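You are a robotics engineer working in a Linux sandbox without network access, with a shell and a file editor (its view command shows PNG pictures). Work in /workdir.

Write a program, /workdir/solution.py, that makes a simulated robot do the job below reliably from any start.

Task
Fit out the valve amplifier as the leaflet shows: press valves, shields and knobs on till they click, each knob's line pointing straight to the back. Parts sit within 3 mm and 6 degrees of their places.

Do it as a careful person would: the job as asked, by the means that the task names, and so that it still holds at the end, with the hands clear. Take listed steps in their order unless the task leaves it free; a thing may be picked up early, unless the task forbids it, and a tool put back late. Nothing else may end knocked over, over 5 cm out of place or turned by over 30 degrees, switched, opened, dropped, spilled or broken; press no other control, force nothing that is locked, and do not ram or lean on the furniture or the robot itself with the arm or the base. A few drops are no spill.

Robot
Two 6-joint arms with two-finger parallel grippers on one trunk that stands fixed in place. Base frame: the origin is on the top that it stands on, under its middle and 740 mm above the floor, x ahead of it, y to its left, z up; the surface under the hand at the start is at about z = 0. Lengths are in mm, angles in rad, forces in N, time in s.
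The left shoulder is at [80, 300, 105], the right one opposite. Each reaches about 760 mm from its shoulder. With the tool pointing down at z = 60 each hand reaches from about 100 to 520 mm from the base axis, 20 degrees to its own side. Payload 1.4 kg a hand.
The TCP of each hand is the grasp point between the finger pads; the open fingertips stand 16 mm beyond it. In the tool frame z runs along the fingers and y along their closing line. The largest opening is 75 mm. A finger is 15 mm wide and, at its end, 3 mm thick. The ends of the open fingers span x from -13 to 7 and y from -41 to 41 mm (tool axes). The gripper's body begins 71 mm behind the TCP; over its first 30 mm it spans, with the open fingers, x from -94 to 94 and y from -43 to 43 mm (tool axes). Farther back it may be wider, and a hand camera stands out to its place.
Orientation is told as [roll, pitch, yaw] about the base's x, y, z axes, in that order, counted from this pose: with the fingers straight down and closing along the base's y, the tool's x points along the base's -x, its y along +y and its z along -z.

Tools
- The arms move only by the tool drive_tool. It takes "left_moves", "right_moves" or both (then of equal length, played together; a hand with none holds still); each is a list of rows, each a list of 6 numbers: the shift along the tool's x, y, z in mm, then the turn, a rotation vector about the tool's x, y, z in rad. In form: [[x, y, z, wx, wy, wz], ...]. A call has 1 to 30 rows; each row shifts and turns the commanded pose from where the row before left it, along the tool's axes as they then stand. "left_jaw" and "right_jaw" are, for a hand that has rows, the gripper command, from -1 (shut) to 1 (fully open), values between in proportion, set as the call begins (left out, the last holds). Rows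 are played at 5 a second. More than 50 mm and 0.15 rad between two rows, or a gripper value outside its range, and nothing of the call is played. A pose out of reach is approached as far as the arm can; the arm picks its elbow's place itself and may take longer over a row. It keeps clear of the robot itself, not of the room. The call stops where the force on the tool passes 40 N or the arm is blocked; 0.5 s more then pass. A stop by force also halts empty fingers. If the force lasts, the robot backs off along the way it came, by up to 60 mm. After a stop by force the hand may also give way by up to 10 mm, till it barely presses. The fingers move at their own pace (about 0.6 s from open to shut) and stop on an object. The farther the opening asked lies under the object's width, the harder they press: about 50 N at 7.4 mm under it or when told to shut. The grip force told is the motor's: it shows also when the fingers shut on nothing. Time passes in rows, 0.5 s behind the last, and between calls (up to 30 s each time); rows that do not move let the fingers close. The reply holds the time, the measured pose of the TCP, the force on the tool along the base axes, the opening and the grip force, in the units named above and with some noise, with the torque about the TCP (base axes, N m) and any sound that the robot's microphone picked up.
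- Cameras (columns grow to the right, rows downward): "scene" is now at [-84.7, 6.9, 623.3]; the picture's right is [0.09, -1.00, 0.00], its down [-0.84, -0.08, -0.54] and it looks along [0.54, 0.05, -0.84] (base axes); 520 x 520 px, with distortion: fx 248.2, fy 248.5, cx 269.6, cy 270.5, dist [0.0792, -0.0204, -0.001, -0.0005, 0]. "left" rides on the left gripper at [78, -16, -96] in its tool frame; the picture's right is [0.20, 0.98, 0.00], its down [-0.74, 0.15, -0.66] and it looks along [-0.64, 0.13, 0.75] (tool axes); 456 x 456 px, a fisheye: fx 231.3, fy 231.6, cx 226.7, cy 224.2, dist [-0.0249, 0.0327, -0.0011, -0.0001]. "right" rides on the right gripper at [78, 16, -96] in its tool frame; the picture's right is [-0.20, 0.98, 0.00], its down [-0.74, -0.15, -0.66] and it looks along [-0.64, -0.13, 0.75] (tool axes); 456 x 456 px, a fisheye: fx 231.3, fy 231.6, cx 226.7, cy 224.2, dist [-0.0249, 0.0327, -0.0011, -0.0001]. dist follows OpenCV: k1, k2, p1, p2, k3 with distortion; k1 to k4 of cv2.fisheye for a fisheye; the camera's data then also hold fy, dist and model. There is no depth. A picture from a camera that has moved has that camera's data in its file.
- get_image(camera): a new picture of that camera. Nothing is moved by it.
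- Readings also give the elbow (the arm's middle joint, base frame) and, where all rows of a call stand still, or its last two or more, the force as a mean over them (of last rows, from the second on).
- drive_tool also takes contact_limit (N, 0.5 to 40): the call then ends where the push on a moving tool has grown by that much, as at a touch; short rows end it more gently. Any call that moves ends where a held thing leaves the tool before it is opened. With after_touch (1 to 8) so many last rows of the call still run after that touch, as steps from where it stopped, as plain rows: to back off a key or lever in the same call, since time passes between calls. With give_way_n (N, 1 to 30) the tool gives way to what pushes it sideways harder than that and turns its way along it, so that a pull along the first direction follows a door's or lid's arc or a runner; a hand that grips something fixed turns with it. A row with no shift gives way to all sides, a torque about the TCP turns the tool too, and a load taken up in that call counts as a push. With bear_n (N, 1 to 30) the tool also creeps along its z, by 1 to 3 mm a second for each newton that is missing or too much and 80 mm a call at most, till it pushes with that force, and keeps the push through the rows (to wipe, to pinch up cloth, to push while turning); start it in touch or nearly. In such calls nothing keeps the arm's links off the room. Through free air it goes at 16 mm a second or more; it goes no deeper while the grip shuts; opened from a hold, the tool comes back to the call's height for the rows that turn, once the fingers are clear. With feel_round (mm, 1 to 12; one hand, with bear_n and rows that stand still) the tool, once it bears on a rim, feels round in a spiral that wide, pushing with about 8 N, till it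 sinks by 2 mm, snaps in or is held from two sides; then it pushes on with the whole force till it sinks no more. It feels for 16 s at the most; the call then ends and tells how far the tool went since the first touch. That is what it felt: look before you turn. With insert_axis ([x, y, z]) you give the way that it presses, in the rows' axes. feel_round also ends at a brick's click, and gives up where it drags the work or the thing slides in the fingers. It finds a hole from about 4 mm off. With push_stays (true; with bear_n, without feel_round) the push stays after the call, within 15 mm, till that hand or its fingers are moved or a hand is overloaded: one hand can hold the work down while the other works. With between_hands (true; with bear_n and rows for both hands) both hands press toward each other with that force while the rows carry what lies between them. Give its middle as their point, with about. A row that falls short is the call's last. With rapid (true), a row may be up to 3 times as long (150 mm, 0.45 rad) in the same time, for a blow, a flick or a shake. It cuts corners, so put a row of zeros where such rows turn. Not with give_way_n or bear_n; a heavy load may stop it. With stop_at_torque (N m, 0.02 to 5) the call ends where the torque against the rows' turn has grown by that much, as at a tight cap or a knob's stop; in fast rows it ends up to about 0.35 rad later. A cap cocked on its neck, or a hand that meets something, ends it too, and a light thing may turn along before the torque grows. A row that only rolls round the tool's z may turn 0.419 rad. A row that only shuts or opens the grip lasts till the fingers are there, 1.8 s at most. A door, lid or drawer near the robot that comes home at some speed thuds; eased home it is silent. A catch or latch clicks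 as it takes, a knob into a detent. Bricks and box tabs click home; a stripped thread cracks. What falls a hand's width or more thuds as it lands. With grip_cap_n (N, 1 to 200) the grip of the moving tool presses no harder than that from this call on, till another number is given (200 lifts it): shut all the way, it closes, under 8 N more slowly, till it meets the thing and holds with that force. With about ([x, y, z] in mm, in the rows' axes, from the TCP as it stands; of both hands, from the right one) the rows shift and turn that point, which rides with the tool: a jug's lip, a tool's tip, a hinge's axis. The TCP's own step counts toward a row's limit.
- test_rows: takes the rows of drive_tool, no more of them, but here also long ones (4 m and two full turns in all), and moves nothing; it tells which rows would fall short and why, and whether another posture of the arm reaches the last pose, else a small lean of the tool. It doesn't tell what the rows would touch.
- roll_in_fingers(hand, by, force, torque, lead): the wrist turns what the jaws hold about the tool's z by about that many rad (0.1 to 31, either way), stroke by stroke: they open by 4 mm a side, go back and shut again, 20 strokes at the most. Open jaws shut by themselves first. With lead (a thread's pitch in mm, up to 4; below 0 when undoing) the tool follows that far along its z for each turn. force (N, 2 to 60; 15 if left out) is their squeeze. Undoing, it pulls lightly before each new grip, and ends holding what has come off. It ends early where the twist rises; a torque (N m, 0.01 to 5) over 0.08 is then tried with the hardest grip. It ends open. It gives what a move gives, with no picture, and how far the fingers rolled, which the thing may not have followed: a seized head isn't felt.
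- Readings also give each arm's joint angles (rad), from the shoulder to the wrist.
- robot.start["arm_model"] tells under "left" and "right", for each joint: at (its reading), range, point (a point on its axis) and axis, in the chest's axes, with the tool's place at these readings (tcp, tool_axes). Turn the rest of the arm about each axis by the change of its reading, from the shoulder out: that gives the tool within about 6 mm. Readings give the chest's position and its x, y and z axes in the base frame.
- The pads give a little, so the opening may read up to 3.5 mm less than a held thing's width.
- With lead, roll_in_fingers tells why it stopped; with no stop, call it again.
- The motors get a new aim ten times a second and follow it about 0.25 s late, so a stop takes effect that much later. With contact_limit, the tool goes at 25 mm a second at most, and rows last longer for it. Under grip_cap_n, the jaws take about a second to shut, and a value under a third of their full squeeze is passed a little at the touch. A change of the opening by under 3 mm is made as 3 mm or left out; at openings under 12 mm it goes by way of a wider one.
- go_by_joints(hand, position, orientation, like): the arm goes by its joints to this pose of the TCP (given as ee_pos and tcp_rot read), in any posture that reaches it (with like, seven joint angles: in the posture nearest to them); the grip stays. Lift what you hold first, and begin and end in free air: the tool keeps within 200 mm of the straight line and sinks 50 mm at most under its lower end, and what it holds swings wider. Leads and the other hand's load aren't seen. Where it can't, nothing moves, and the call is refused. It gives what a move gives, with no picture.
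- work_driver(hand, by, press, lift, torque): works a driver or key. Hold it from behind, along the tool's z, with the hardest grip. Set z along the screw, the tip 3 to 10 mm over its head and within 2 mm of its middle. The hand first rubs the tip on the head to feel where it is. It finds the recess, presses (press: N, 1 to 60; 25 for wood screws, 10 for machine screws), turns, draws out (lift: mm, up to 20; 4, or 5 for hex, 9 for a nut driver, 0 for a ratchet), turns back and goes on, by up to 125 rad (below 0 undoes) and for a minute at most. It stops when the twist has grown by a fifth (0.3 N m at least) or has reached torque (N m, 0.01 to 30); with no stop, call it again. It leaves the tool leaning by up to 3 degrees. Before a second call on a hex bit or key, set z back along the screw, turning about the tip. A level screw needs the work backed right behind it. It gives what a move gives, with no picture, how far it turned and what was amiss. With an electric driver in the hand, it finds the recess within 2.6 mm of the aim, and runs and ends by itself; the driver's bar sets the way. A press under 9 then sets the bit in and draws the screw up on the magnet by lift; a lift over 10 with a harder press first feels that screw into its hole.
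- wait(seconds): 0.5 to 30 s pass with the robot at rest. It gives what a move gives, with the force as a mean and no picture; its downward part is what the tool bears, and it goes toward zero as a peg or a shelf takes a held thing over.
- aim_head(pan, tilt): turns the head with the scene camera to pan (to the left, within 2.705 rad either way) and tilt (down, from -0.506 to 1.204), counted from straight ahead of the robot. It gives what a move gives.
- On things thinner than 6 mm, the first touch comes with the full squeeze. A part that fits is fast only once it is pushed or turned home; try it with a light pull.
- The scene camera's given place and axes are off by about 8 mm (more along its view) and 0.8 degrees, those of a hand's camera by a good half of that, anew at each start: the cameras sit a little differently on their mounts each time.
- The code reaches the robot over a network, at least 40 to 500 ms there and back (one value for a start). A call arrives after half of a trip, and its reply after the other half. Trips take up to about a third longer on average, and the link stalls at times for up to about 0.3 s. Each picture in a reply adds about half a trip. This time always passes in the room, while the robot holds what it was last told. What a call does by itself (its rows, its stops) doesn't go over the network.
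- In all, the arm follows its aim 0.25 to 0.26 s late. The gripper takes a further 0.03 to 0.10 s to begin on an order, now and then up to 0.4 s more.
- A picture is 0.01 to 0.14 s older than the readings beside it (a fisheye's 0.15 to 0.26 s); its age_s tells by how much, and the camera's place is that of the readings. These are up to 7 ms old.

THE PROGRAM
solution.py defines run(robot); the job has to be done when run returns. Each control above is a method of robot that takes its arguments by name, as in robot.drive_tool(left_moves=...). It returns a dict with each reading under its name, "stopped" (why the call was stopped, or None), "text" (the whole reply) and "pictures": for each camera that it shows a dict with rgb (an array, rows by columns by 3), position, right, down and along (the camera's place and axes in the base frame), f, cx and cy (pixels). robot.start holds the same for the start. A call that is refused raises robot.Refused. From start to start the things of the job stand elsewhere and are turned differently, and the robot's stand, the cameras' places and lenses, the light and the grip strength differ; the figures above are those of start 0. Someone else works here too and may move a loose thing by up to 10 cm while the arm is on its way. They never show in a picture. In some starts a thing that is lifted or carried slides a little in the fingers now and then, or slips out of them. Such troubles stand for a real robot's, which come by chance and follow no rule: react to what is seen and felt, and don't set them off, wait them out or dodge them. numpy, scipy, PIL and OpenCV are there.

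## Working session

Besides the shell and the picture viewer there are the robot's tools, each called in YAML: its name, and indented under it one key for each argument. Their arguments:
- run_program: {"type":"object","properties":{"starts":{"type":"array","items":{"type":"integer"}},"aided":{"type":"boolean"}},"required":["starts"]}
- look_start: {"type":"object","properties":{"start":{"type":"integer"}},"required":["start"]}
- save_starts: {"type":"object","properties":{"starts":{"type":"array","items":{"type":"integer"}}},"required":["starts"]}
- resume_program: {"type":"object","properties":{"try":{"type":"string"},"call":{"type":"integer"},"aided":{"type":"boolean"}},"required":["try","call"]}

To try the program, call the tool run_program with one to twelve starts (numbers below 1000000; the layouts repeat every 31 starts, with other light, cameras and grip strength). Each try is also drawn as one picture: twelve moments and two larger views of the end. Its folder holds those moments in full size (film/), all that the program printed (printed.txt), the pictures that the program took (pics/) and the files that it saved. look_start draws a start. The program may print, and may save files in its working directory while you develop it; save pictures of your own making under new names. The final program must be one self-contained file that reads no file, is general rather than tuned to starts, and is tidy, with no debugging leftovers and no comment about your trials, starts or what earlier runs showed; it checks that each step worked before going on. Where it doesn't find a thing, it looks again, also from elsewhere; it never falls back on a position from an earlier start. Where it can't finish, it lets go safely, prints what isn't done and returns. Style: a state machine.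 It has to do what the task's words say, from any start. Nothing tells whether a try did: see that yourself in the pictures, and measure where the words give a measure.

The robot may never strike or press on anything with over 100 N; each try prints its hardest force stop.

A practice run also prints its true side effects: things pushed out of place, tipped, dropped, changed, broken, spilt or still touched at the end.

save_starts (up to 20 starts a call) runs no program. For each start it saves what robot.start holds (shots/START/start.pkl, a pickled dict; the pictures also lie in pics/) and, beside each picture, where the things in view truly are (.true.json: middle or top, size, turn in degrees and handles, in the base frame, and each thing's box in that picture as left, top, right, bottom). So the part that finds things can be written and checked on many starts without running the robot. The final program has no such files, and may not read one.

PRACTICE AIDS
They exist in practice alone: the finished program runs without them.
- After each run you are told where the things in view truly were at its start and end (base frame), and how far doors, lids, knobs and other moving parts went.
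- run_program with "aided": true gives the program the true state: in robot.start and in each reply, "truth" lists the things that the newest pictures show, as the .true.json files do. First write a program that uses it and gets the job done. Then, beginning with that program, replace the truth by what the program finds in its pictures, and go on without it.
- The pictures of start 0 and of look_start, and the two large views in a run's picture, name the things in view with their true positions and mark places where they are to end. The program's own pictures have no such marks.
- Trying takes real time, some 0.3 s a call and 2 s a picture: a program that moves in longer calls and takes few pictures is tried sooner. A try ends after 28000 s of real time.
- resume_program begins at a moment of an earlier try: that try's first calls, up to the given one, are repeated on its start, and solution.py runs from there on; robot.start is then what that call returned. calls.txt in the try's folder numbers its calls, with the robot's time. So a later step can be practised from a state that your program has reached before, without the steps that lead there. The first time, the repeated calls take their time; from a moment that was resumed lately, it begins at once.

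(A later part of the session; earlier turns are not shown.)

```bash
cd /workdir && cat src/h_job.py
```

```text
# ---------------------------------------------------------------- the job

SPIRAL = [np.zeros(3)] + [turn(2, k * 2.4) @ EX * 0.72 * np.sqrt(k + 2.5) for k in range(15)]
SEARCH = SPIRAL[:1] * 2 + SPIRAL[:10]
MOST_ROUNDS, MOST_SETBACKS = 70, 80


class Job:
    """The state machine: each state is a method that does one step, checks it, and gives the next state."""

    def __init__(self, robot):
        self.robot, self.ear, self.rng, self.arms, self.table = robot, Ear(), np.random.default_rng(0), [], None
        self.seats, self.part, self.plan, self.hold, self.watcher = [], None, None, None, None
        self.reaching, self.reviewed, self.last_seen, self.posts, self.refitted = False, False, {}, [], []
        self.rounds = self.searches = self.mishaps = self.misses = 0

    def run(self):
        state, setbacks = self.start, 0
        while state and setbacks < MOST_SETBACKS:
            try:
                state = state()
            except (Setback, self.robot.Refused) as setback:
                print(f'Setback in {state.__name__}: {setback}')
                state, setbacks = self.recover, setbacks + 1
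        self.finish()

    # -------- moving

    @property
    def held(self):
        """The part in the fingers, in the tool's frame."""
        return self.hold and self.hold.aimed

    def other(self, arm):
        return self.arms[arm is self.arms[0]]

    def obstacles(self, arm, but=None):
        return self.table.solids(but) + self.other(arm).solids()

    def space(self, arm, avoid=(), opening=None):
        load = self.held.balls() if self.hold and arm is self.plan.arm else None
        return Space(arm, [*self.obstacles(arm), *avoid], opening, load)

    def go(self, arm, q, avoid=(), **options):
        space = self.space(arm, avoid, options.get('opening'))
        for _ in range(3):
            way = space.route(arm.q, q, self.rng)
            if way is not None and arm.can_follow(way):
                return arm.glide(way, **options)
        raise NoWay(f'there is no clear way for the {arm.name} arm')

    def make_room(self, arm):
        """A short move to where an arm has more room."""
        steps, space = self.rng.normal(size=(300, 6)), self.space(arm)
        steps *= self.rng.uniform(25, 70, (300, 1)) / travel(steps)[:, None]
        room = np.array([space.clearances(arm.q + fraction * steps).clip(max=25) for fraction in (0, 0.15, 0.4, 0.7, 1)])
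        worth = np.where((room > room[0].clip(max=10) - 1).all((0, 2)), room[-1].sum(1) - steps[:, 1:3].sum(1), -np.inf)
        if worth.max() > -np.inf:
            with suppress(NoWay):
                arm.follow([arm.q, arm.q + steps[worth.argmax()]], pace=12)

    def park(self, *arms, avoid=()):
        for arm in arms:
            if travel(arm.q - arm.rest) > 25:
                try:
                    self.go(arm, arm.rest, avoid)
                except NoWay:
                    self.make_room(self.other(arm))
                    self.make_room(arm)
                    self.go(arm, arm.rest)
            if arm.opening < 70:
                arm.grip(75)

    def let_go(self):
        """Opens the fingers and draws them back, as far as that way is clear."""
        arm, self.hold = self.plan.arm, None
        arm.grip(self.plan.opening)
        way = arm.line(backed(arm.T))
        room = self.space(arm).clearances(np.array(way))[:, 1:]
        self.reaching, clear = False, np.cumprod((room > room[0].clip(max=0) - 3).all(1)).sum()
        if clear > 1:
            arm.follow(way[:clear], pace=12)

    def lay_down(self):
        """Lowers the held part till it touches something, and lets go."""
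        arm, part = self.plan.arm, self.held.changed(self.plan.arm.T)
        self.last_seen[part.kind] = part.centre
        with suppress(Setback):
            arm.follow(arm.line(moved(arm.T, (self.table.ground(part.centre) - part.ends[:, 2].min()) * EZ)), contact_limit=12)
        self.let_go()

    # -------- looking

    def views_of(self, target, count, part=None, distance=(130, 200), steepness=0.4, avoid=(), earlier=()):
        """Pictures of a target, or the part there, from directions that differ from each other and from earlier ones."""
        views = []
        for arm in sorted(self.arms, key=lambda arm: norm(arm.cal.base[:3, 3] - target)):
            if len(views) < count:
                self.park(self.other(arm), avoid=avoid)
                shunned = [*avoid, part.solid()] if part else avoid
                q, eyes = viewpoints(arm, self.obstacles(arm, part), target, self.rng, distance, steepness, shunned)
                towards, left = unit(eyes - target), np.ones(len(q), bool)
                while len(views) < count and left.any() and (~left).sum() < count + 4:
                    variety = np.min([left * 0.9] + [norm(towards - unit(v.eye - target)) for v in (*earlier, *views)], 0)
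                    best = np.where(left, variety + 0.3 * towards[:, 2] - travel(q - arm.q) / 2500, -np.inf).argmax()
                    left[best] = False
                    with suppress(NoWay):
                        self.go(arm, q[best], avoid)
                        views.append(arm.look())
        return views

    def scan(self, tiles, focus):
        """Gives views till each tile has been seen from two sides, first those near the focus."""
        targets = np.array([tile + (self.table.ground(tile) + 25) * EZ for tile in tiles])
        seen, last, views = np.zeros(len(tiles)), np.zeros((len(tiles), 3)), []
        while seen.min() < 2:
            k = np.where(seen < 2, norm(targets - focus), np.inf).argmin()
            target = (targets[k] + targets[(seen < 2) & (norm(targets - targets[k]) < 170)].mean(0)) / 2
            seen[k] += 0.5
            for view in self.views_of(target, 1, None, (170, 240), 0.65, UNSEEN, views):
                towards = unit(view.eye - targets)
                shown = (norm(targets - view.eye) < 285) & (towards[:, 2] > 0.55) & (norm(towards - last) > 0.35) & \
                    view.inside(view.project(targets), 45) & unhidden(view.eye, targets, self.table.solids() + [view.hand])
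                seen[shown], last[shown] = np.floor(seen[shown]) + 1, towards[shown]
                views.append(view)
                yield view

    def post_watcher(self):
        """Takes the free arm to where its camera sees the held part over its seat, unlike all cameras before."""
        plan, arm, watcher, kind = self.plan, self.plan.arm, self.other(self.plan.arm), self.held.kind
        foot, low = plan.seat.ends[0] + (kind.entry + 7) * EZ, moved(self.goal_tool(), (kind.entry + 7) * EZ)
        home = arm.readings_for(self.goal_tool())
        leading = home + arm.push_lead(home, foot, min(arm.push_limit(home, foot), HARDEST_PUSH))
        taken = [solid for q in (arm.q, home, leading, arm.readings_for(backed(low))) for solid in arm.solids(q, plan.opening, 21)]
        around = [solid for solid in self.table.solids() if solid.distance(foot) > 2] + arm.solids(arm.readings_for(low), margin=0)
        known = [unit(apply(low, arm.cal.mount[:3, 3]) - foot), *self.posts]
        for q, direction in watching_posts(watcher, self.table.solids(), taken, around, self.held.changed(low), known, self.rng):
            with suppress(NoWay):
                self.go(watcher, q)
                self.watcher, self.posts = watcher, self.posts + [direction]
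                return

    def check_place(self):
        """The part is where the hand is going; small differences are taken over."""
        part, view = self.plan.part, self.plan.arm.look()
        seen, support = refined(part, [view], (0.7, 0.7, 0.01 if part.tilt < 5 * DEG else 5, 6, 6, 1))
        if support.sum() > 0.15 and norm(seen.ends - part.ends).max() < 11:
            part.T = seen.T
        elif part.tries % 3:
            raise Setback(f'the {part.kind.name} is not where it was')

    def look_after(self, part, views):
        """Takes over small moves of a part that the views happen to show; tells whether it is still there."""
        seen, support = self.table.settled(part, self.table.plain_views(part, views))
        if np.sort(support)[:-1].sum() > 0.6:
            part.T = seen.T
        return not len(support) or support.max() > 0.1

    def lose(self, part):
        print(f'A {part.kind.name} is not where it was.')
        (self.table.fitted if part in SEATS else self.table.loose).remove(part)
        self.last_seen[part.kind], self.searches = part.centre, 0

    def verify(self, seat, views):
        """Takes a part off the list of the fitted ones if the views show that it isn't home."""
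        part, support = refined(seat, views, (4, 4, 0.01, 1.5, 1.5, 5))
        if support.sum() > 0.9 and part.ends[0, 2] > seat.ends[0, 2] + 4:
            print(f'A {seat.kind.name} is not home.')
            self.table.fitted.remove(seat)
            self.table.loose.append(part)
        elif len(self.table.plain_views(seat, views)) > 1 and support.max() < 0.1:
            self.lose(seat)
        elif seat.kind is KNOB and self.refitted.count(seat) < 2:
            knob, worth = with_line(part, views)
            if worth > 0.5 and knob.T[0, 0] < np.cos(4.5 * DEG):
                print("A knob's line does not point to the back.")
                self.table.fitted.remove(seat)
                self.table.loose.append(knob)
                self.refitted.append(seat)

    # -------- the held part

    def holds(self):
        return -6 < self.plan.arm.opening - self.plan.grip.width < 8

    def measure_held(self, watched=False, pushing=False):
        """Looks at how the part sits in the fingers; gives the part in the world."""
        own, outside = self.plan.arm.look(pushing), self.watcher.look() if watched and self.watcher else None
        if not self.holds():
            raise Setback(f'the {self.held.kind.name} has slipped from the fingers')
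        if pushing:
            self.hold.loosen(3, 1.2)
        if self.plan.grip is self.held.kind.across:
            self.hold.see(own, outside, len(self.posts))
        return self.held.changed(own.tool)

    def goal_tool(self):
        """The pose of the tool, near the planned one, that brings the part as it is now held to the goal."""
        goal, R = self.plan.goal, self.plan.goal_tool[:3, :3]
        if self.plan.seat and self.held.kind is KNOB:
            return goal.T @ inv(self.held.T)
        R = swing(R @ self.held.axis, goal.axis) @ R
        return pose(R, goal.ends[0] - R @ self.held.ends[0])

    def over_valve(self):
        """Whether the hand holds a shield that is well down over the valve of its seat."""
        if self.held.kind is not SHIELD or not self.plan.seat:
            return False
        offset = apply(self.plan.arm.T, self.held.ends[0]) - self.plan.seat.ends[0]
        return norm(offset[:2]) < 8 and offset[2] < 42

    def twist_to(self, T):
        """How far the tool has to turn to take the pose T; it must be able to."""
        arm = self.plan.arm
        twist = norm(rotvec(T[:3, :3] @ arm.T[:3, :3].T))
        if twist > (16 if self.over_valve() else 25) * DEG or joint_margin(arm.readings_for(self.goal_tool())) < 0.03:
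            raise Setback(f'the {self.held.kind.name} has turned in the fingers')
        return twist

    # -------- states

    def start(self):
        picture = self.robot.start['pictures']['scene']
        for pan, tilt in ((0, 1.0), (0.3, 0.9), (-0.3, 0.9), (0, 0.7)):
            world = locate_amplifier(View(picture, given_pose(picture)))
            if world is not None:
                self.table, self.arms = Table(world), [Arm(self.robot, self.ear, name, world) for name in SIDE]
                return self.calibrate
            self.robot.aim_head(pan=pan, tilt=tilt)
            picture = self.robot.get_image(camera='scene')['pictures']['scene']
        return None

    def calibrate(self):
        """Each arm looks at the print on the deck from a dozen postures that differ as much as they can."""
        for arm in self.arms:
            self.park(*self.arms, avoid=UNSEEN)
            q, _ = viewpoints(arm, self.obstacles(arm), np.array([-25, 0, DECK + 20]), self.rng, (180, 250), 0.55, UNSEEN)
            visited = [arm.q]
            while len(arm.cal.samples) < 12 and len(visited) < min(25, len(q)):
                visited.append(q[(norm(q[:, None] - visited).min(1) * (len(visited) > 1) - 0.15 * norm(q - arm.q)).argmax()])
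                with suppress(NoWay):
                    self.go(arm, visited[-1], UNSEEN)
                    arm.look()
            if len(arm.cal.samples) < 12:
                raise Setback(f'the {arm.name} camera does not find the print')
        return self.survey

    def survey(self):
        """Looks at the table on both sides of the amplifier, for the boards and the parts."""
        table = self.table
        views = [view for side in (-1, 1) for view in self.scan(TILES[side * TILES[:, 1] > 200], [165, 440 * side, 0])]
        table.boards = {side: T for side in (-1, 1) if (T := locate_board(views, side)) is not None}
        if len(table.boards) < 2:
            raise Setback('the boards are not both in sight')
        table.find_parts([find for view in views for find in table.finds_in(view)], views)
        return self.choose

    def search(self):
        """Looks for parts that are lacking, from where one was last seen outwards."""
        table, views, finds = self.table, [], []
        self.searches += 1
        kind = next(kind for kind in KINDS if table.lacking(kind))
        for view in self.scan(TILES, self.last_seen.get(kind, [0, -295 if kind in (SHIELD, KNOB) else 295, 0])):
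            views.append(view)
            finds += table.finds_in(view)
            table.find_parts(finds, views, len(views) > 12)
            if not table.lacking(kind):
                self.searches = 0
                break
        return self.choose

    def choose(self):
        """Takes up the first of the leaflet's steps that isn't done, with a part that is in its way or easy to take."""
        table, self.plan, self.watcher, self.posts = self.table, None, None, []
        self.seats = next(filter(None, ([seat for seat in step if seat not in table.fitted] for step in STEPS)), [])
        self.rounds += 1
        if self.ear.popped or not self.seats and not self.reviewed:
            return self.review
        if not self.seats or self.rounds > MOST_ROUNDS:
            return None
        parts = [part for part in table.loose if part.kind is self.seats[0].kind]
        if table.lacking(*KINDS) and self.searches < (1 if parts else 4):
            return self.search
        if not parts:
            return None
        self.part = min(parts, key=lambda part: part.tries - 3 * any(map(part.blocks, self.seats)) + 0.5 * part.tilt)
        self.part.tries += 1
        return self.inspect

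    def inspect(self):
        """A close look at the chosen part from several sides, till it is clear how it lies; and at its neighbours."""
        part, table, views = self.part, self.table, []
        for count in (2 if part.tilt < 5 * DEG else 3, 2, 2):
            views += self.views_of(part.centre, count, part, steepness=0.75 if part.kind is KNOB else 0.4, earlier=views)
            seen, support, lead = table.any_way_up(part, views)
            seen, worth = with_line(seen, views) if part.kind is KNOB else (seen, 1)
            if lead > (1.0 if seen.tilt < 1 * DEG else 1.6) and (worth > 0.5 or seen.tilt > 45 * DEG) or \
                    support.sum() < 0.15 and len(table.plain_views(part, views)) > 1:
                break
        if np.sort(support)[:-1].sum() < 0.35:
            table.mistaken.append(part)
            self.lose(part)
            return self.choose
        part.T = (seen if part.kind is KNOB else Part(part.kind, np.eye(4)).placed(seen.centre, seen.axis)).T
        gone = [other for other in table.loose if 0 < norm(other.centre - part.centre) < 140 and not self.look_after(other, views)]
        for other in gone * (part.tries < 3):
            self.lose(other)
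        return self.choose if gone and part.tries < 3 else self.make_plan

    def make_plan(self):
        part, table = self.part, self.table
        seats = [seat for seat in self.seats if part.stands_at(seat)] or \
            [seat for seat in self.seats if not any(other.blocks(seat) for other in table.loose if other is not part)] or self.seats
        obstacles = {arm: table.solids(part) + self.other(arm).solids(self.other(arm).rest, 75) for arm in self.arms}
        kind, planners = part.kind, []
        for grip, play, count in [(kind.across, 13, 40), (kind.across, 7, 80), (kind.by_ends, 13, 80)][:3 if kind.by_ends else 2]:
            planners.append(Planner(table, obstacles, part, grip, grip.width + play, self.rng))
            plan = planners[-1].direct(seats, part)
            if plan.cost > (99 if part.stands_at(seats[0]) else 16 + 8 * part.tries):
                plan = min(plan, planners[-1].by_way_of_rest(planners[0], seats, count) or plan, key=lambda plan: plan.cost)
            if plan.cost < np.inf:
                self.plan = plan
                return self.pick
        raise Setback(f'no grasp reaches the {part.kind.name}')

    def pick(self):
        plan, arm, part = self.plan, self.plan.arm, self.plan.part
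        self.park(self.other(arm))
        self.go(arm, arm.readings_for(backed(part.T @ plan.grasp)), opening=plan.opening)
        self.check_place()
        arm.settle(backed(part.T @ plan.grasp), 4)
        self.reaching = True
        arm.follow(arm.line(part.T @ plan.grasp), pace=12)
        self.check_place()
        arm.settle(part.T @ plan.grasp, 2.5)
        arm.aim(np.zeros(3), (part.T @ plan.grasp)[:3, 3], within=1.0, tries=3)
        arm.grip(0, plan.grip.force)
        if not self.holds():
            raise Setback(f'the fingers closed to {arm.opening:.0f} mm on the {part.kind.name}')
        self.hold, self.misses, self.mishaps = Hold(part.changed(inv(arm.T))), 0, 0
        self.table.loose.remove(part)
        if plan.seat and part.stands_at(plan.seat) and part.kind is not KNOB and part.tries < 4:
            self.post_watcher()
            on_rim = self.measure_held(True).ends[0, 2] > plan.seat.ends[0, 2] + part.kind.sunk - 1
            return self.align if part.kind is SHIELD and on_rim else self.press
        return self.lift

    def lift(self):
        arm, part = self.plan.arm, self.measure_held()
        self.park(self.other(arm))
        self.watcher, self.posts = None, []
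        clear = [seat.ends[0, 2] + part.kind.lift + 6 for seat in SEATS if part.stands_at(seat)]
        arm.follow(arm.line(moved(arm.T, (max(clear[0] - part.ends[0, 2], 2) if clear else 26) * EZ)), pace=8)
        self.measure_held()
        return self.carry

    def carry(self):
        plan, arm = self.plan, self.plan.arm
        planner = Planner(self.table, {arm: self.obstacles(arm)}, plan.part, plan.grip, plan.opening, self.rng)
        goals = chain([plan.goal] * (self.mishaps < 3), islice(planner.resting_places(arm), 200), [plan.part])
        self.plan = plan = planner.onward(plan, inv(self.held.T), goals) or plan
        self.go(arm, arm.readings_for(moved(self.goal_tool(), (plan.part.kind.lift + 12 if plan.seat else 24) * EZ)))
        if not plan.seat:
            return self.put_down
        self.misses = 0
        self.post_watcher()
        return self.line_up

    def line_up(self):
        """Brings the part straight above its seat; a shield must be well centred before it goes down over its valve."""
        arm, seat, kind = self.plan.arm, self.plan.seat, self.held.kind
        for attempt in range(6):
            self.measure_held(True)
            above = moved(self.goal_tool(), kind.lift * EZ)
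            twist, offset = self.twist_to(above), apply(arm.T, self.held.ends[0]) - seat.ends[0] - kind.lift * EZ
            if twist < 2.5 * DEG and norm(offset[:2]) < 2 + 0.2 * attempt:
                return self.align
            arm.follow(arm.line(above), pace=6)
            if kind is not SHIELD:
                return self.align
            arm.aim(self.held.ends[0], seat.ends[0] + kind.lift * EZ, within=0.8, tries=3)
        raise Setback(f'the {kind.name} does not come to rest above its seat')

    def align(self):
        """Brings the foot to where the shoulder alone lowers it into the mouth of the seat."""
        arm, kind = self.plan.arm, self.held.kind
        shift = kind.entry * EZ + SEARCH[self.misses]
        mouth = self.plan.seat.ends[0] + shift
        for attempt in range(8):
            foot = self.held.ends[0]
            hover = arm.raised(moved(self.goal_tool(), shift), foot, 7)
            if self.twist_to(hover) > (1.5 + 0.25 * attempt) * DEG or not 3 < (apply(arm.T, foot) - mouth)[2] < 12:
                arm.follow(arm.line(hover), pace=6)
            elif attempt and norm(arm.wrist_step(foot, mouth)[1]) < (1.5 if kind is SHIELD else 0.45) + 0.07 * attempt:
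                break
            arm.aim(foot, mouth, tries=4 if kind is SHIELD else 10)
            self.measure_held(True)
        if norm(arm.wrist_step(self.held.ends[0], mouth)[1]) > 3:
            raise Setback(f'the {kind.name} does not come to the mouth of its seat')
        return self.feel if kind is SHIELD else self.press

    def feel(self):
        """Lowers a shield lightly at one spot after another, till it sinks past the rim of its socket."""
        arm, foot, home = self.plan.arm, self.held.ends[0], self.plan.seat.ends[0]
        rim, self.ear.clicked = home[2] + SHIELD.entry - 0.5, False
        for shift in SPIRAL:
            arm.aim(foot, home + SHIELD.entry * EZ + shift, tries=4)
            arm.sink(foot, home[2] - 2)
            rim = max(rim, reached := apply(arm.T, foot)[2])
            if reached < rim - 2.8:
                return self.press
            arm.sink(foot, rim + 5)
        return self.retry

    def press(self):
        """Tries lightly whether the part has found its way in, then pushes harder and harder till it clicks."""
        arm, seat, kind, foot = self.plan.arm, self.plan.seat, self.held.kind, self.held.ends[0]
        level, goal, self.ear.clicked = seat.ends[0, 2], self.goal_tool(), False
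        limit = min(arm.push_limit(arm.readings_for(goal), seat.ends[0]), HARDEST_PUSH, kind.snap + 8)
        trial = min(kind.trial, limit)
        arm.sink(foot, min(level + kind.entry - (6 if kind is KNOB else 3), apply(arm.T, foot)[2] - 1))
        arm.push_till_click(goal, foot, (trial / 2, trial) if trial else ())
        if not self.ear.clicked:
            inside = self.measure_held(True, True).ends[0, 2] < level + kind.sunk
            if not inside and not self.ear.clicked and not self.misses % 2:
                return self.retry
            if inside and kind is KNOB:
                goal = self.goal_tool()
                arm.follow(arm.line(moved(goal, 2 * EZ)), pace=5)
        arm.push_till_click(goal, foot, np.linspace(trial, limit, int((limit - trial) / 4) + 2)[1:])
        weak = kind.least - 1 < limit < kind.snap > kind.least
        stands = not self.ear.clicked and weak and (kind is SHIELD or self.measure_held(True, True).ends[0, 2] < level + kind.sunk - 2)
        return self.release if self.ear.clicked else self.leave if stands else self.retry

    def retry(self):
        """Lifts the part for a try a little to the side; one that stays down at its seat is fast already."""
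        arm, seat, kind = self.plan.arm, self.plan.seat, self.held.kind
        self.misses += 1
        arm.relax()
        if self.ear.clicked:
            return self.release
        arm.sink(self.held.ends[0], seat.ends[0, 2] + kind.entry + 7)
        if self.misses % 4 == 2 or kind is SHIELD:
            self.post_watcher()
        if self.measure_held(True, True).ends[0, 2] < seat.ends[0, 2] + 2:
            return self.release
        if self.misses == (3 if kind is SHIELD else len(SEARCH)):
            raise Setback(f'the {kind.name} does not find its way in')
        return self.align

    def release(self):
        arm, seat = self.plan.arm, self.plan.seat
        self.table.fitted.append(seat)
        self.hold, self.reviewed = None, False
        arm.relax()
        self.let_go()
        self.verify(seat, [arm.look()] + ([self.watcher.look()] if self.watcher else []))
        return self.choose

    def leave(self):
        """This grasp can't press the part home; it stays standing in its seat, to be taken again from above."""
        self.table.loose.append(Part(self.held.kind, moved(self.plan.seat.T, 5 * EZ), self.plan.part.tries // 2))
        self.hold = None
        self.plan.arm.relax()
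        self.let_go()
        return self.choose

    def put_down(self):
        arm = self.plan.arm
        self.measure_held()
        self.twist_to(self.goal_tool())
        arm.settle(moved(self.goal_tool(), 20 * EZ), 6)
        arm.follow(arm.line(moved(self.goal_tool(), -1.5 * EZ)), pace=6)
        self.table.loose.append(Part(self.held.kind, arm.T @ self.held.T, self.plan.part.tries))
        self.let_go()
        return self.choose

    def review(self):
        """Looks at all that is fitted and not hidden under a shield."""
        views = [view for y in (70, -70) for view in self.views_of(np.array([-40, y, DECK + 20]), 2, None, (150, 210), 0.75)]
        self.reviewed, self.ear.popped = True, False
        for seat in list(self.table.fitted):
            if not any(other.kind is SHIELD and other is not seat and other.blocks(seat) for other in self.table.fitted + self.table.loose):
                self.verify(seat, views)
        return self.choose

    def recover(self):
        """After a setback the hand comes clear, with the part if it still holds it."""
        if not self.table:
            return None
        if self.hold:
            self.mishaps += 1
            with suppress(Setback):
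                self.plan.arm.relax()
            if self.holds() and self.mishaps < 6:
                self.hold.loosen(5, 2)
                return self.leave if self.over_valve() else self.lift
            self.last_seen[self.held.kind], self.searches = apply(self.plan.arm.T, self.held.centre), 0
            if self.holds():
                self.lay_down()
        if self.reaching:
            self.reaching = False
            self.let_go()
        if any(len(arm.cal.samples) < 12 for arm in self.arms):
            return self.calibrate
        return self.choose if len(self.table.boards) == 2 else self.survey

    def finish(self):
        with suppress(Setback, self.robot.Refused):
            if self.hold:
                self.lay_down()
        for arm in self.arms * 2:
            with suppress(Setback, self.robot.Refused):
                self.park(arm)
        undone = [seat.kind.name for seat in SEATS if not self.table or seat not in self.table.fitted]
        print('Not fitted: ' + ', '.join(undone) if undone else 'All valves, shields and knobs are fitted.')


def run(robot):
    Job(robot).run()
```

```bash
cd /workdir && cat src/d_arm.py src/c_space.py
```

```text
# ---------------------------------------------------------------- the arms

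class Setback(Exception):
    """A step did not work; the state machine looks again and tries anew."""


class NoWay(Setback):
    """An arm can't get somewhere; it has touched nothing."""


class Ear:
    """What the microphone has picked up; any reply may tell of it."""
    clicked = popped = False

    def listen(self, reply):
        heard = ' '.join(line for line in reply['text'].splitlines() if line.startswith('heard'))
        self.clicked |= 'snap' in heard or 'click' in heard
        self.popped |= 'pop' in heard
        return reply


class Arm:
    """One arm: its readings, its command, and moves that make up for the friction in its joints."""
    STIFFNESS = np.array([80, 80, 80, 10, 10, 10.0])
    MOST_LEAD = 0.26

    def __init__(self, robot, ear, name, world):
        self.robot, self.ear, self.name, self.side = robot, ear, name, SIDE[name]
        self.root = pose(p=[60, 300 * self.side, 0])
        self.cal = Calibration(self.side, inv(world) @ self.root)
        self.rest = solve_joints(pose(tool_axes(0.9 * self.side, 0.6), turn(2, 0.9 * self.side) @ [260, 0, 250]))
        self.slack, self.q = np.zeros(6), self.joints_in(robot.start)
        self.command, self.correction = self.q, np.eye(4)
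        self.note(robot.start)

    def joints_in(self, reply):
        R = Rotation.from_euler('xyz', reply[self.name + '_tcp_rot']).as_matrix() @ DOWN
        return solve_joints(inv(self.root) @ pose(R, reply[self.name + '_ee_pos']))

    def pass_through(self, q):
        self.slack, self.q = (self.slack + (q - self.q) / Calibration.MEAN[12:18]).clip(-1, 1), q

    def note(self, reply):
        self.pass_through(self.joints_in(self.ear.listen(reply)))
        self.opening = reply[self.name + '_width']

    @property
    def T(self):
        return self.correction @ self.cal.frames(self.q, self.slack)[6]

    def readings_for(self, T, slack=0.0):
        return self.cal.readings_for(inv(self.correction) @ T, slack)

    @staticmethod
    def friction(q):
        """How far each joint stays behind its command when it moves up, and when it moves down."""
        torque = gravity_torque(links(q))
        width = [6, 5, 1, 12, 9, 11.5] + np.abs(torque) * [0, 1.8, 3.1, 6, 12, 0]
        return 1e-3 * (np.array([width, -width]) - torque * [0, 0.3, 0.5, 1, 7, 0])

    def look(self, pushing=False):
        """A picture of the hand's camera. Where the print shows, it gives the camera's pose, and a free arm learns from it."""
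        picture = self.ear.listen(self.robot.get_image(camera=self.name))['pictures'][self.name]
        T, slope = self.cal.camera(self.q, self.slack)
        view, spread = View(picture, T), slope @ self.cal.covariance @ slope.T + self.cal.NOISE * (40 if pushing else 1)
        for doubt in (1, 10):
            tracked, view.patches, information = track_print(view, doubt * spread)
            if view.patches >= 5:
                view.T = tracked
                break
        if view.patches >= 8 and not pushing:
            self.cal.learn(self.q, self.slack, tracked, information)
        if view.patches >= 5 and not pushing:
            self.correction = tracked @ inv(self.cal.camera(self.q, self.slack)[0])
        view.arm, view.tool = self, view.T @ inv(self.cal.mount)
        view.hand = placed_cluster(view.tool, hand_spheres(self.side, self.opening))
        view.doubt = 0.35 if view.patches >= 8 else 0.7 if view.patches >= 5 else 3.0 if pushing else 1.4
        return view

    def rows(self, commands):
        """Rows that lead through joint commands, in whole tenths of a mm and mrad, and the command that they end at."""
        aim, rows = links(self.command)[6], []
        for goal in links(np.reshape(commands, (-1, 6)))[:, 6]:
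            step = inv(aim) @ goal
            shift, spin = step[:3, 3].round(1), rotvec(step[:3, :3]).round(3)
            rows.append([*map(float, shift), *map(float, spin)])
            aim = aim @ pose(rot(spin), shift)
        return rows, solve_joints(aim)

    def play(self, commands, still=0, opening=None, **options):
        """Plays joint commands as rows, then some rows that stand still."""
        if opening is not None:
            options[self.name + '_jaw'] = float(np.clip(opening / 37.5 - 1, -1, 1))
        while True:
            batch, commands = commands[:28], commands[28:]
            rows, last = self.rows(batch)
            reply = self.robot.drive_tool(**options, **{self.name + '_moves': rows + [[0.0] * 6] * still * (not commands)})
            stopped = reply['stopped'] or 'out of reach' in reply['text'] and 'out of reach'
            if len(batch) > 3 and not stopped:
                self.pass_through(self.joints_in(reply) + batch[-4] - batch[-1])
            self.note(reply)
            self.command = self.q if stopped else last
            if stopped:
                raise (Setback if reply['stopped'] else NoWay)(f'the {self.name} arm was stopped: {stopped}')
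            if not commands:
                return

    def commands_along(self, way, pace):
        """Commands at most pace mm apart that take the joints along a way, each leading by its friction."""
        way, steps = [self.q, *way[1:]], []
        for a, b in zip(way, way[1:]):
            turning = norm((b - a)[[0, 4, 5]]) + abs((b - a)[1:4].sum())
            count = int(max(travel(b - a) / pace, turning / 0.09)) + 1
            steps += list(np.linspace(a, b, count + 1)[1:])
        lead, commands = self.command - self.q, []
        for a, b in zip([self.q] + steps, steps):
            lead = lead + (np.where(b > a, *self.friction(b)) - lead) * np.minimum(np.abs(b - a) / 0.003, 1) ** 2
            commands.append(b + lead)
        return self.within_limits(commands)

    def within_limits(self, commands):
        """The commands, kept inside the joints' ranges and split into steps that a row can take."""
        commands, steps = list(np.clip(commands, JOINT_LOW + 0.02, JOINT_HIGH - 0.02)), []
        for a, b, row in zip([self.command] + commands, commands, np.array(self.rows(commands)[0])):
            steps += list(np.linspace(a, b, int(max(norm(row[:3]) / 45, norm(row[3:]) / 0.135)) + 2)[1:])
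        return steps

    def can_follow(self, way):
        commands = self.commands_along(way, 30)
        picked = commands[::-1][::len(commands) // 30 + 1][::-1]
        return 'short' not in self.robot.test_rows(**{self.name + '_moves': self.rows(picked)[0]})['text']

    def follow(self, way, pace=30, **options):
        commands = self.commands_along(way, pace)
        if travel(way[-1] - self.q) > 150:
            self.correction = np.eye(4)
        self.play(commands, 2, **options)
        if len(commands) > 2 and travel(way[-1] - way[-2]) > 20:
            self.recall_command(commands[-1] - commands[-2])

    def glide(self, way, **options):
        """Follows a way through free air, at whose end the command can't be farther off than the friction holds it."""
        for _ in range(3):
            self.follow(way, **options)
            up, down = self.friction(self.q)
            self.command = self.q + (self.command - self.q).clip(down - 0.004, up + 0.004)
            if travel(way[-1] - self.q) < 9:
                return
            way = [self.q, way[-1]]

    def line(self, T, start=None):
        """Joint angles along the straight line of the tool to T."""
        start = self.T if start is None else start
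        shift, spin = T[:3, 3] - start[:3, 3], rotvec(T[:3, :3] @ start[:3, :3].T)
        fractions = np.linspace(0, 1, int(max(norm(shift) / 8, norm(spin) / 0.06)) + 2)
        poses = np.array([pose(rot(f * spin) @ start[:3, :3], start[:3, 3] + f * shift) for f in fractions])
        q = self.readings_for(poses)
        if joint_margin(q).min() < -0.15:
            raise NoWay(f'the {self.name} arm does not reach that far')
        return list(self.readings_for(poses, np.sign(q[-1] - q[-2])))

    def settle(self, T, within):
        """Straight moves till the tool is that near to T; it must get at least half as near."""
        for attempt in range(3):
            gap = inv(self.T) @ T
            miss = norm(gap[:3, 3]) + 40 * norm(rotvec(gap[:3, :3]))
            if miss < within * (1 + attempt / 2):
                return
            self.follow(self.line(T), pace=5)
        if norm((self.T - T)[:3, 3]) > 2 * within:
            raise Setback(f'the {self.name} hand does not get to its place')

    def lead_to_move(self, direction):
        """The lead at which joints move in a direction; for direction 0, the middle of their friction."""
        up, down = self.friction(self.q)
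        return (up + down) / 2 + direction * (up - down) / 2

    def recall_command(self, step):
        """Rows only tell steps, so the reckoned command drifts; joints that have just moved show where it truly is."""
        miss = self.command - self.q - self.lead_to_move(np.sign(step))
        self.command = self.command - 0.35 * miss.clip(-0.02, 0.02) * (np.abs(step) > 0.006)

    def slope(self, point):
        return jacobian(self.cal.frames(self.q), apply(self.T, point))[:3]

    def wrist_step(self, point, goal):
        """Turns of the shoulder and the wrist that bring a point of the tool to the goal, and the wrist's share in mm."""
        slope, step = self.slope(point), np.zeros(6)
        step[[1, 3, 4]] = np.linalg.solve(slope[:, [1, 3, 4]], goal - apply(self.T, point))
        return step, (step * norm(slope.T))[3:5]

    def aim(self, point, goal, within=0.4, tries=10):
        """Turns the wrist till the shoulder alone would lower the point onto the goal; gives the miss that is left."""
        extra = np.zeros(6)
        for attempt in range(tries + 1):
            step, miss = self.wrist_step(point, goal)
            if np.abs(miss).max() < within or attempt == tries:
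                return norm(miss)
            step[1], step[3:5] = 0, step[3:5] * (np.abs(miss) > 0.8 * within)
            before, direction = self.q, np.sign(step)
            self.step_to(self.q + step + self.lead_to_move(direction) + extra * (direction * extra > 0))
            short = step - (self.q - before)
            extra = np.where(direction * short > 0, extra * (direction * extra > 0) + short, 0)
            self.recall_command(self.q - before)

    def step_to(self, command, rows=1):
        self.play(self.within_limits(list(np.linspace(self.command, command, rows + 1)[1:])), still=2)

    def raised(self, T, point, rise):
        """The tool's pose from which the shoulder alone lowers a point of it by rise, to end at T."""
        q = self.readings_for(T)
        q[1] += rise / jacobian(self.cal.frames(q), apply(T, point))[2, 1]
        return self.correction @ self.cal.frames(q)[6]

    def push(self, T, point, force):
        """Pushes down with a point of the tool, which keeps its height and otherwise takes the pose T."""
        q = self.readings_for(moved(T, (apply(self.T, point) - apply(T, point))[2] * EZ), self.slack)
        self.step_to(q + self.lead_to_move(0) + self.push_lead(q, apply(self.T, point), force), 3)

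    def push_till_click(self, T, point, forces):
        with suppress(Setback):
            for force in forces:
                if not self.ear.clicked:
                    self.push(T, point, force)

    def relax(self):
        self.step_to(self.q + self.lead_to_move(0), 4)

    def sink(self, point, height):
        """Takes a point of the tool to a height by the shoulder alone; all other joints rest in their friction."""
        step = np.eye(6)[1] * (height - apply(self.T, point)[2]) / self.slope(point)[2, 1]
        self.step_to(self.q + self.lead_to_move(np.sign(step)))
        self.step_to(self.command + step, int(abs(height - apply(self.T, point)[2]) / 2.5) + 1)

    def push_lead(self, q, point, force):
        """The lead that makes the joints at q push straight down with a force, at a point of the world."""
        frames = self.cal.frames(q)
        return -force * jacobian(frames, np.asarray(point))[..., 2, :] / 1000 * (1 / self.STIFFNESS + self.cal.values[6:12])

    def push_limit(self, q, point):
        """The hardest push that the joints at q can lead by."""
        lead = self.push_lead(q, point, 1.0)
        spare = np.where(lead > 0, JOINT_HIGH - q, q - JOINT_LOW) - 0.04
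        return (spare.clip(0, self.MOST_LEAD) / (np.abs(lead) + 1e-9)).min(-1)

    def grip(self, opening, force=200):
        self.play([], still=1, opening=opening, grip_cap_n=force)

    def solids(self, q=None, opening=None, margin=18.0):
        """The arm as an obstacle."""
        frames = self.cal.frames(self.q if q is None else q)
        groups = [(frames[link], balls) for link, balls in LINK_SPHERES.items()]
        groups.append((frames[6], hand_spheres(self.side, self.opening if opening is None else opening)))
        return [placed_cluster(T, balls, margin) for T, balls in groups]


# ---------------------------------------------------------------- free space

def spheres(radius, *spans):
    """Spheres (x, y, z, radius) on a grid; each span is a number or (first, last, count)."""
    axes = [np.linspace(*span) if isinstance(span, tuple) else [span] for span in spans]
    return np.stack(np.meshgrid(*axes, [radius]), -1).reshape(-1, 4)


# A finger's slices along the tool's z: z, back edge, thickness.
FINGER_SLICES = [(14, -10, 4), (10, -15, 5), (5, -19, 6), (0, -23, 7), (-6, -27, 9), (-13, -33, 11), (-21, -39, 14),
                 (-31, -48, 18), (-43, -58, 23)]
FINGER = np.concatenate([spheres(t / 2, (5 - t / 2, back + t / 2, 4), t / 2, z) for z, back, t in FINGER_SLICES])
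PALM = np.concatenate([spheres(16, (-12, -88, 4), (-32, 32, 4), -67), spheres(32, -44, 0, (-95, -170, 4)),
                       spheres(18, -82, 0, -90)])
# Spheres that ride on the links, by link.
LINK_SPHERES = {0: spheres(48, (0, 20, 2), 0, (45, 105, 2)), 1: spheres(42, 0, 0, (50, 264, 6)),
                2: np.concatenate([spheres(36, (20, 200, 6), 0, 58), spheres(42, 245, 0, 60)]),
                3: np.concatenate([spheres(35, 74, 0, (0, 70, 3)), spheres(35, 35, 0, 45)])}


def hand_spheres(side, opening):
    finger = FINGER + [0, opening / 2, 0, 0]
    slider = spheres(15, (-10, -55, 3), opening / 2 + 12, -62)
    camera = np.concatenate([spheres(21, 82, -17 * side, -104), spheres(10, (55, -5, 5), -8 * side, -114)])
    return np.concatenate([finger, finger * [1, -1, 1, 1], slider, slider * [1, -1, 1, 1], PALM, camera])


class Box:
    def __init__(self, T, half):
        self.T, self.half, self.centre, self.reach = T, np.asarray(half, float), T[:3, 3], norm(np.asarray(half))

    def distance(self, X):
        d = np.abs((X - self.centre) @ self.T[:3, :3]) - self.half
        return norm(np.maximum(d, 0)) + np.minimum(d.max(-1), 0)


def block(low, high):
    return Box(pose(p=np.add(low, high) / 2), np.subtract(high, low) / 2)


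class Rod:
    def __init__(self, start, end, radius):
        self.centre, self.axis, self.half = np.add(start, end) / 2, unit(np.subtract(end, start)), norm(np.subtract(end, start)) / 2
        self.radius, self.reach = radius, np.hypot(self.half, radius)

    def distance(self, X):
        d = X - self.centre
        along = d @ self.axis
        out, over = np.sqrt(np.maximum(np.square(d).sum(-1) - along ** 2, 0)) - self.radius, np.abs(along) - self.half
        return np.hypot(np.maximum(out, 0), np.maximum(over, 0)) + np.minimum(np.maximum(out, over), 0)


class Cluster:
    def __init__(self, balls):
        self.points, self.radii, self.centre = balls[:, :3], balls[:, 3], balls[:, :3].mean(0)
        self.reach = (norm(self.points - self.centre) + self.radii).max()

    def distance(self, X):
        square = np.square(X).sum(1)[:, None] - 2 * X @ self.points.T + np.square(self.points).sum(1)
        return (np.sqrt(square.clip(0)) - self.radii).min(1)


def placed_cluster(T, balls, margin=0.0):
    return Cluster(np.column_stack([apply(T, balls[:, :3]), balls[:, 3] + margin]))


def gaps(X, radii, obstacles, far=30.0):
    """How far each of the spheres with centres X (..., 3) stays from the obstacles and the table, up to far."""
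    flat, radii = X.reshape(-1, 3), np.broadcast_to(radii, X.shape[:-1]).ravel()
    gap, square = np.minimum(flat[:, 2] - radii, far), np.square(flat).sum(1)
    low, high = flat.min(0), flat.max(0)
    for obstacle in obstacles:
        c = obstacle.centre
        if norm(c - c.clip(low, high)) < obstacle.reach + far + 50:
            near = np.flatnonzero(square - 2 * flat @ c + c @ c < np.square(far + radii + obstacle.reach))
            gap[near] = np.minimum(gap[near], obstacle.distance(flat[near]) - radii[near])
    return gap.reshape(X.shape[:-1])


def unhidden(eyes, targets, obstacles, nearest=0.14):
    return gaps(targets + (eyes - targets) * np.geomspace(nearest, 0.8, 20)[:, None, None], 0, obstacles).min(0) > 1


# What the hand must stay clear of on its own arm, by link; None is the frame of the base.
OWN_BODY = {None: [block([-60, -96, -10], [37, 96, 55])],
            0: [Rod([-10, 0, 0], [-10, 0, 120], 55)],
            1: [Rod([0, -26, 0], [0, 26, 0], 44), Rod([0, 0, 0], [0, 0, 264], 33)]}
AMPLIFIER = [block([-97, -171, 0], [96, 171, DECK]), block([-110, -171, 10], [-90, 171, 45]),
             block([13, 88, DECK], [87, 160, 113]), block([13, -160, DECK], [87, -88, 113]),
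             *(Rod(p * [1, 1, 0], p, r) for r, places in ((17.5, LARGE_SOCKETS), (12.5, SMALL_SOCKETS), (6, SHAFTS))
               for p in places)]
LEAFLET = Box(pose(turn(1, 19 * DEG), [266, 0, 130]), [6, 300, 146])
LEADS = [block([120, -535, 0], [197, -406, 14]), block([-35, -535, 0], [120, -410, 4])]


class Space:
    """The room for one arm, with its present opening and load, among a list of obstacles."""

    def __init__(self, arm, obstacles, opening=None, load=None):
        self.arm, self.obstacles = arm, obstacles
        self.hand = hand_spheres(arm.side, arm.opening if opening is None else opening)
        if load is not None:
            self.hand = np.concatenate([self.hand, load])

    def gaps(self, q):
        """For joint angles (n, 6): the gaps of the hand's spheres, and the least of the links' and on the own arm."""
        frames = self.arm.cal.frames(q)
        hand, wrist = apply(frames[:, 6], self.hand[:, :3]), apply(frames[:, 3], LINK_SPHERES[3][:, :3])
        room = np.min([gaps(apply(frames[:, link], LINK_SPHERES[link][:, :3]), LINK_SPHERES[link][:, 3], self.obstacles).min(1)
                       for link in (1, 2, 3)], 0)
        outer = self.hand[:, 3] > 6
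        X, radii = np.concatenate([hand[:, outer], wrist], 1), np.concatenate([self.hand[outer, 3], LINK_SPHERES[3][:, 3]])
        for link, solids in OWN_BODY.items():
            local = apply(inv(self.arm.cal.base if link is None else frames[:, link]), X)
            for solid in solids:
                room = np.minimum(room, 4 * ((solid.distance(local) - radii).min(1) - 9))
        return gaps(hand, self.hand[:, 3], self.obstacles), room

    def clearances(self, q):
        """The room of the fingers, of the rest of the hand with its load, of the links, and within the joints' ranges."""
        hand, room = self.gaps(q)
        return np.column_stack([hand[:, :2 * len(FINGER)].min(1), hand[:, 2 * len(FINGER):].min(1), room, 400 * joint_margin(q)])

    def route(self, start, goal, rng, margin=14.0):
        """Joint angles from start to goal with straight, clear ways between them, or None."""
        ends = np.array([start, goal])
        at_ends = self.clearances(ends)

        def free(q):
            wanted = (at_ends - 0.5 + 0.08 * travel(q[:, None] - ends)[..., None]).min(1).clip(max=margin)
            return (self.clearances(q) > wanted).all(1)

        def open_way(a, b):
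            q = np.linspace(a, b, int(travel(b - a) / 14) + 2)
            return free(q[len(q) // 8::4]).all() and free(q).all()

        if open_way(start, goal):
            return [start, goal]
        trees = [[start]], [[goal]]
        for attempt in range(300):
            spread = min(0.15 + attempt / 100, 1.0) * np.array([0.5, 0.6, 0.6, 1, 0.7, 0.7])
            side = attempt % 2
            centre = trees[side][rng.integers(len(trees[side]))][-1] if attempt % 6 > 3 else \
                start + rng.uniform(-0.1, 1.1) * (goal - start)
            choices = centre + spread * (rng.normal(size=(6, 6)) - [0, 0.5, 0.5, 0, 0, 0])
            for q in choices[free(choices)][:1]:
                nearest = [min(tree, key=lambda way: travel(way[-1] - q)) for tree in trees]
                linked = [open_way(way[-1], q) for way in nearest]
                if all(linked):
                    return shortened(nearest[0] + [q] + nearest[1][::-1], open_way, rng)
                for tree, way, reached in zip(trees, nearest, linked):
                    if reached:
                        tree.append(way + [q])
        return None


def travel(dq):
    """About how far the hand moves, in mm, for a change of the joint angles."""
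    return norm(dq * [400, 400, 400, 250, 180, 130])


def shortened(way, open_way, rng):
    for _ in range(12):
        if len(way) < 3:
            break
        i, j = np.sort(rng.choice(len(way) - 1, 2, replace=False))
        a, b = (way[k] + rng.choice([end, rng.random()]) * (way[k + 1] - way[k]) for k, end in ((i, 0), (j, 1)))
        if open_way(a, b):
            way = way[:i + 1] + [a, b] + way[j + 1:]
            way = way[:1] + [q for before, q in zip(way, way[1:]) if travel(q - before) > 1e-6]
    return way
```

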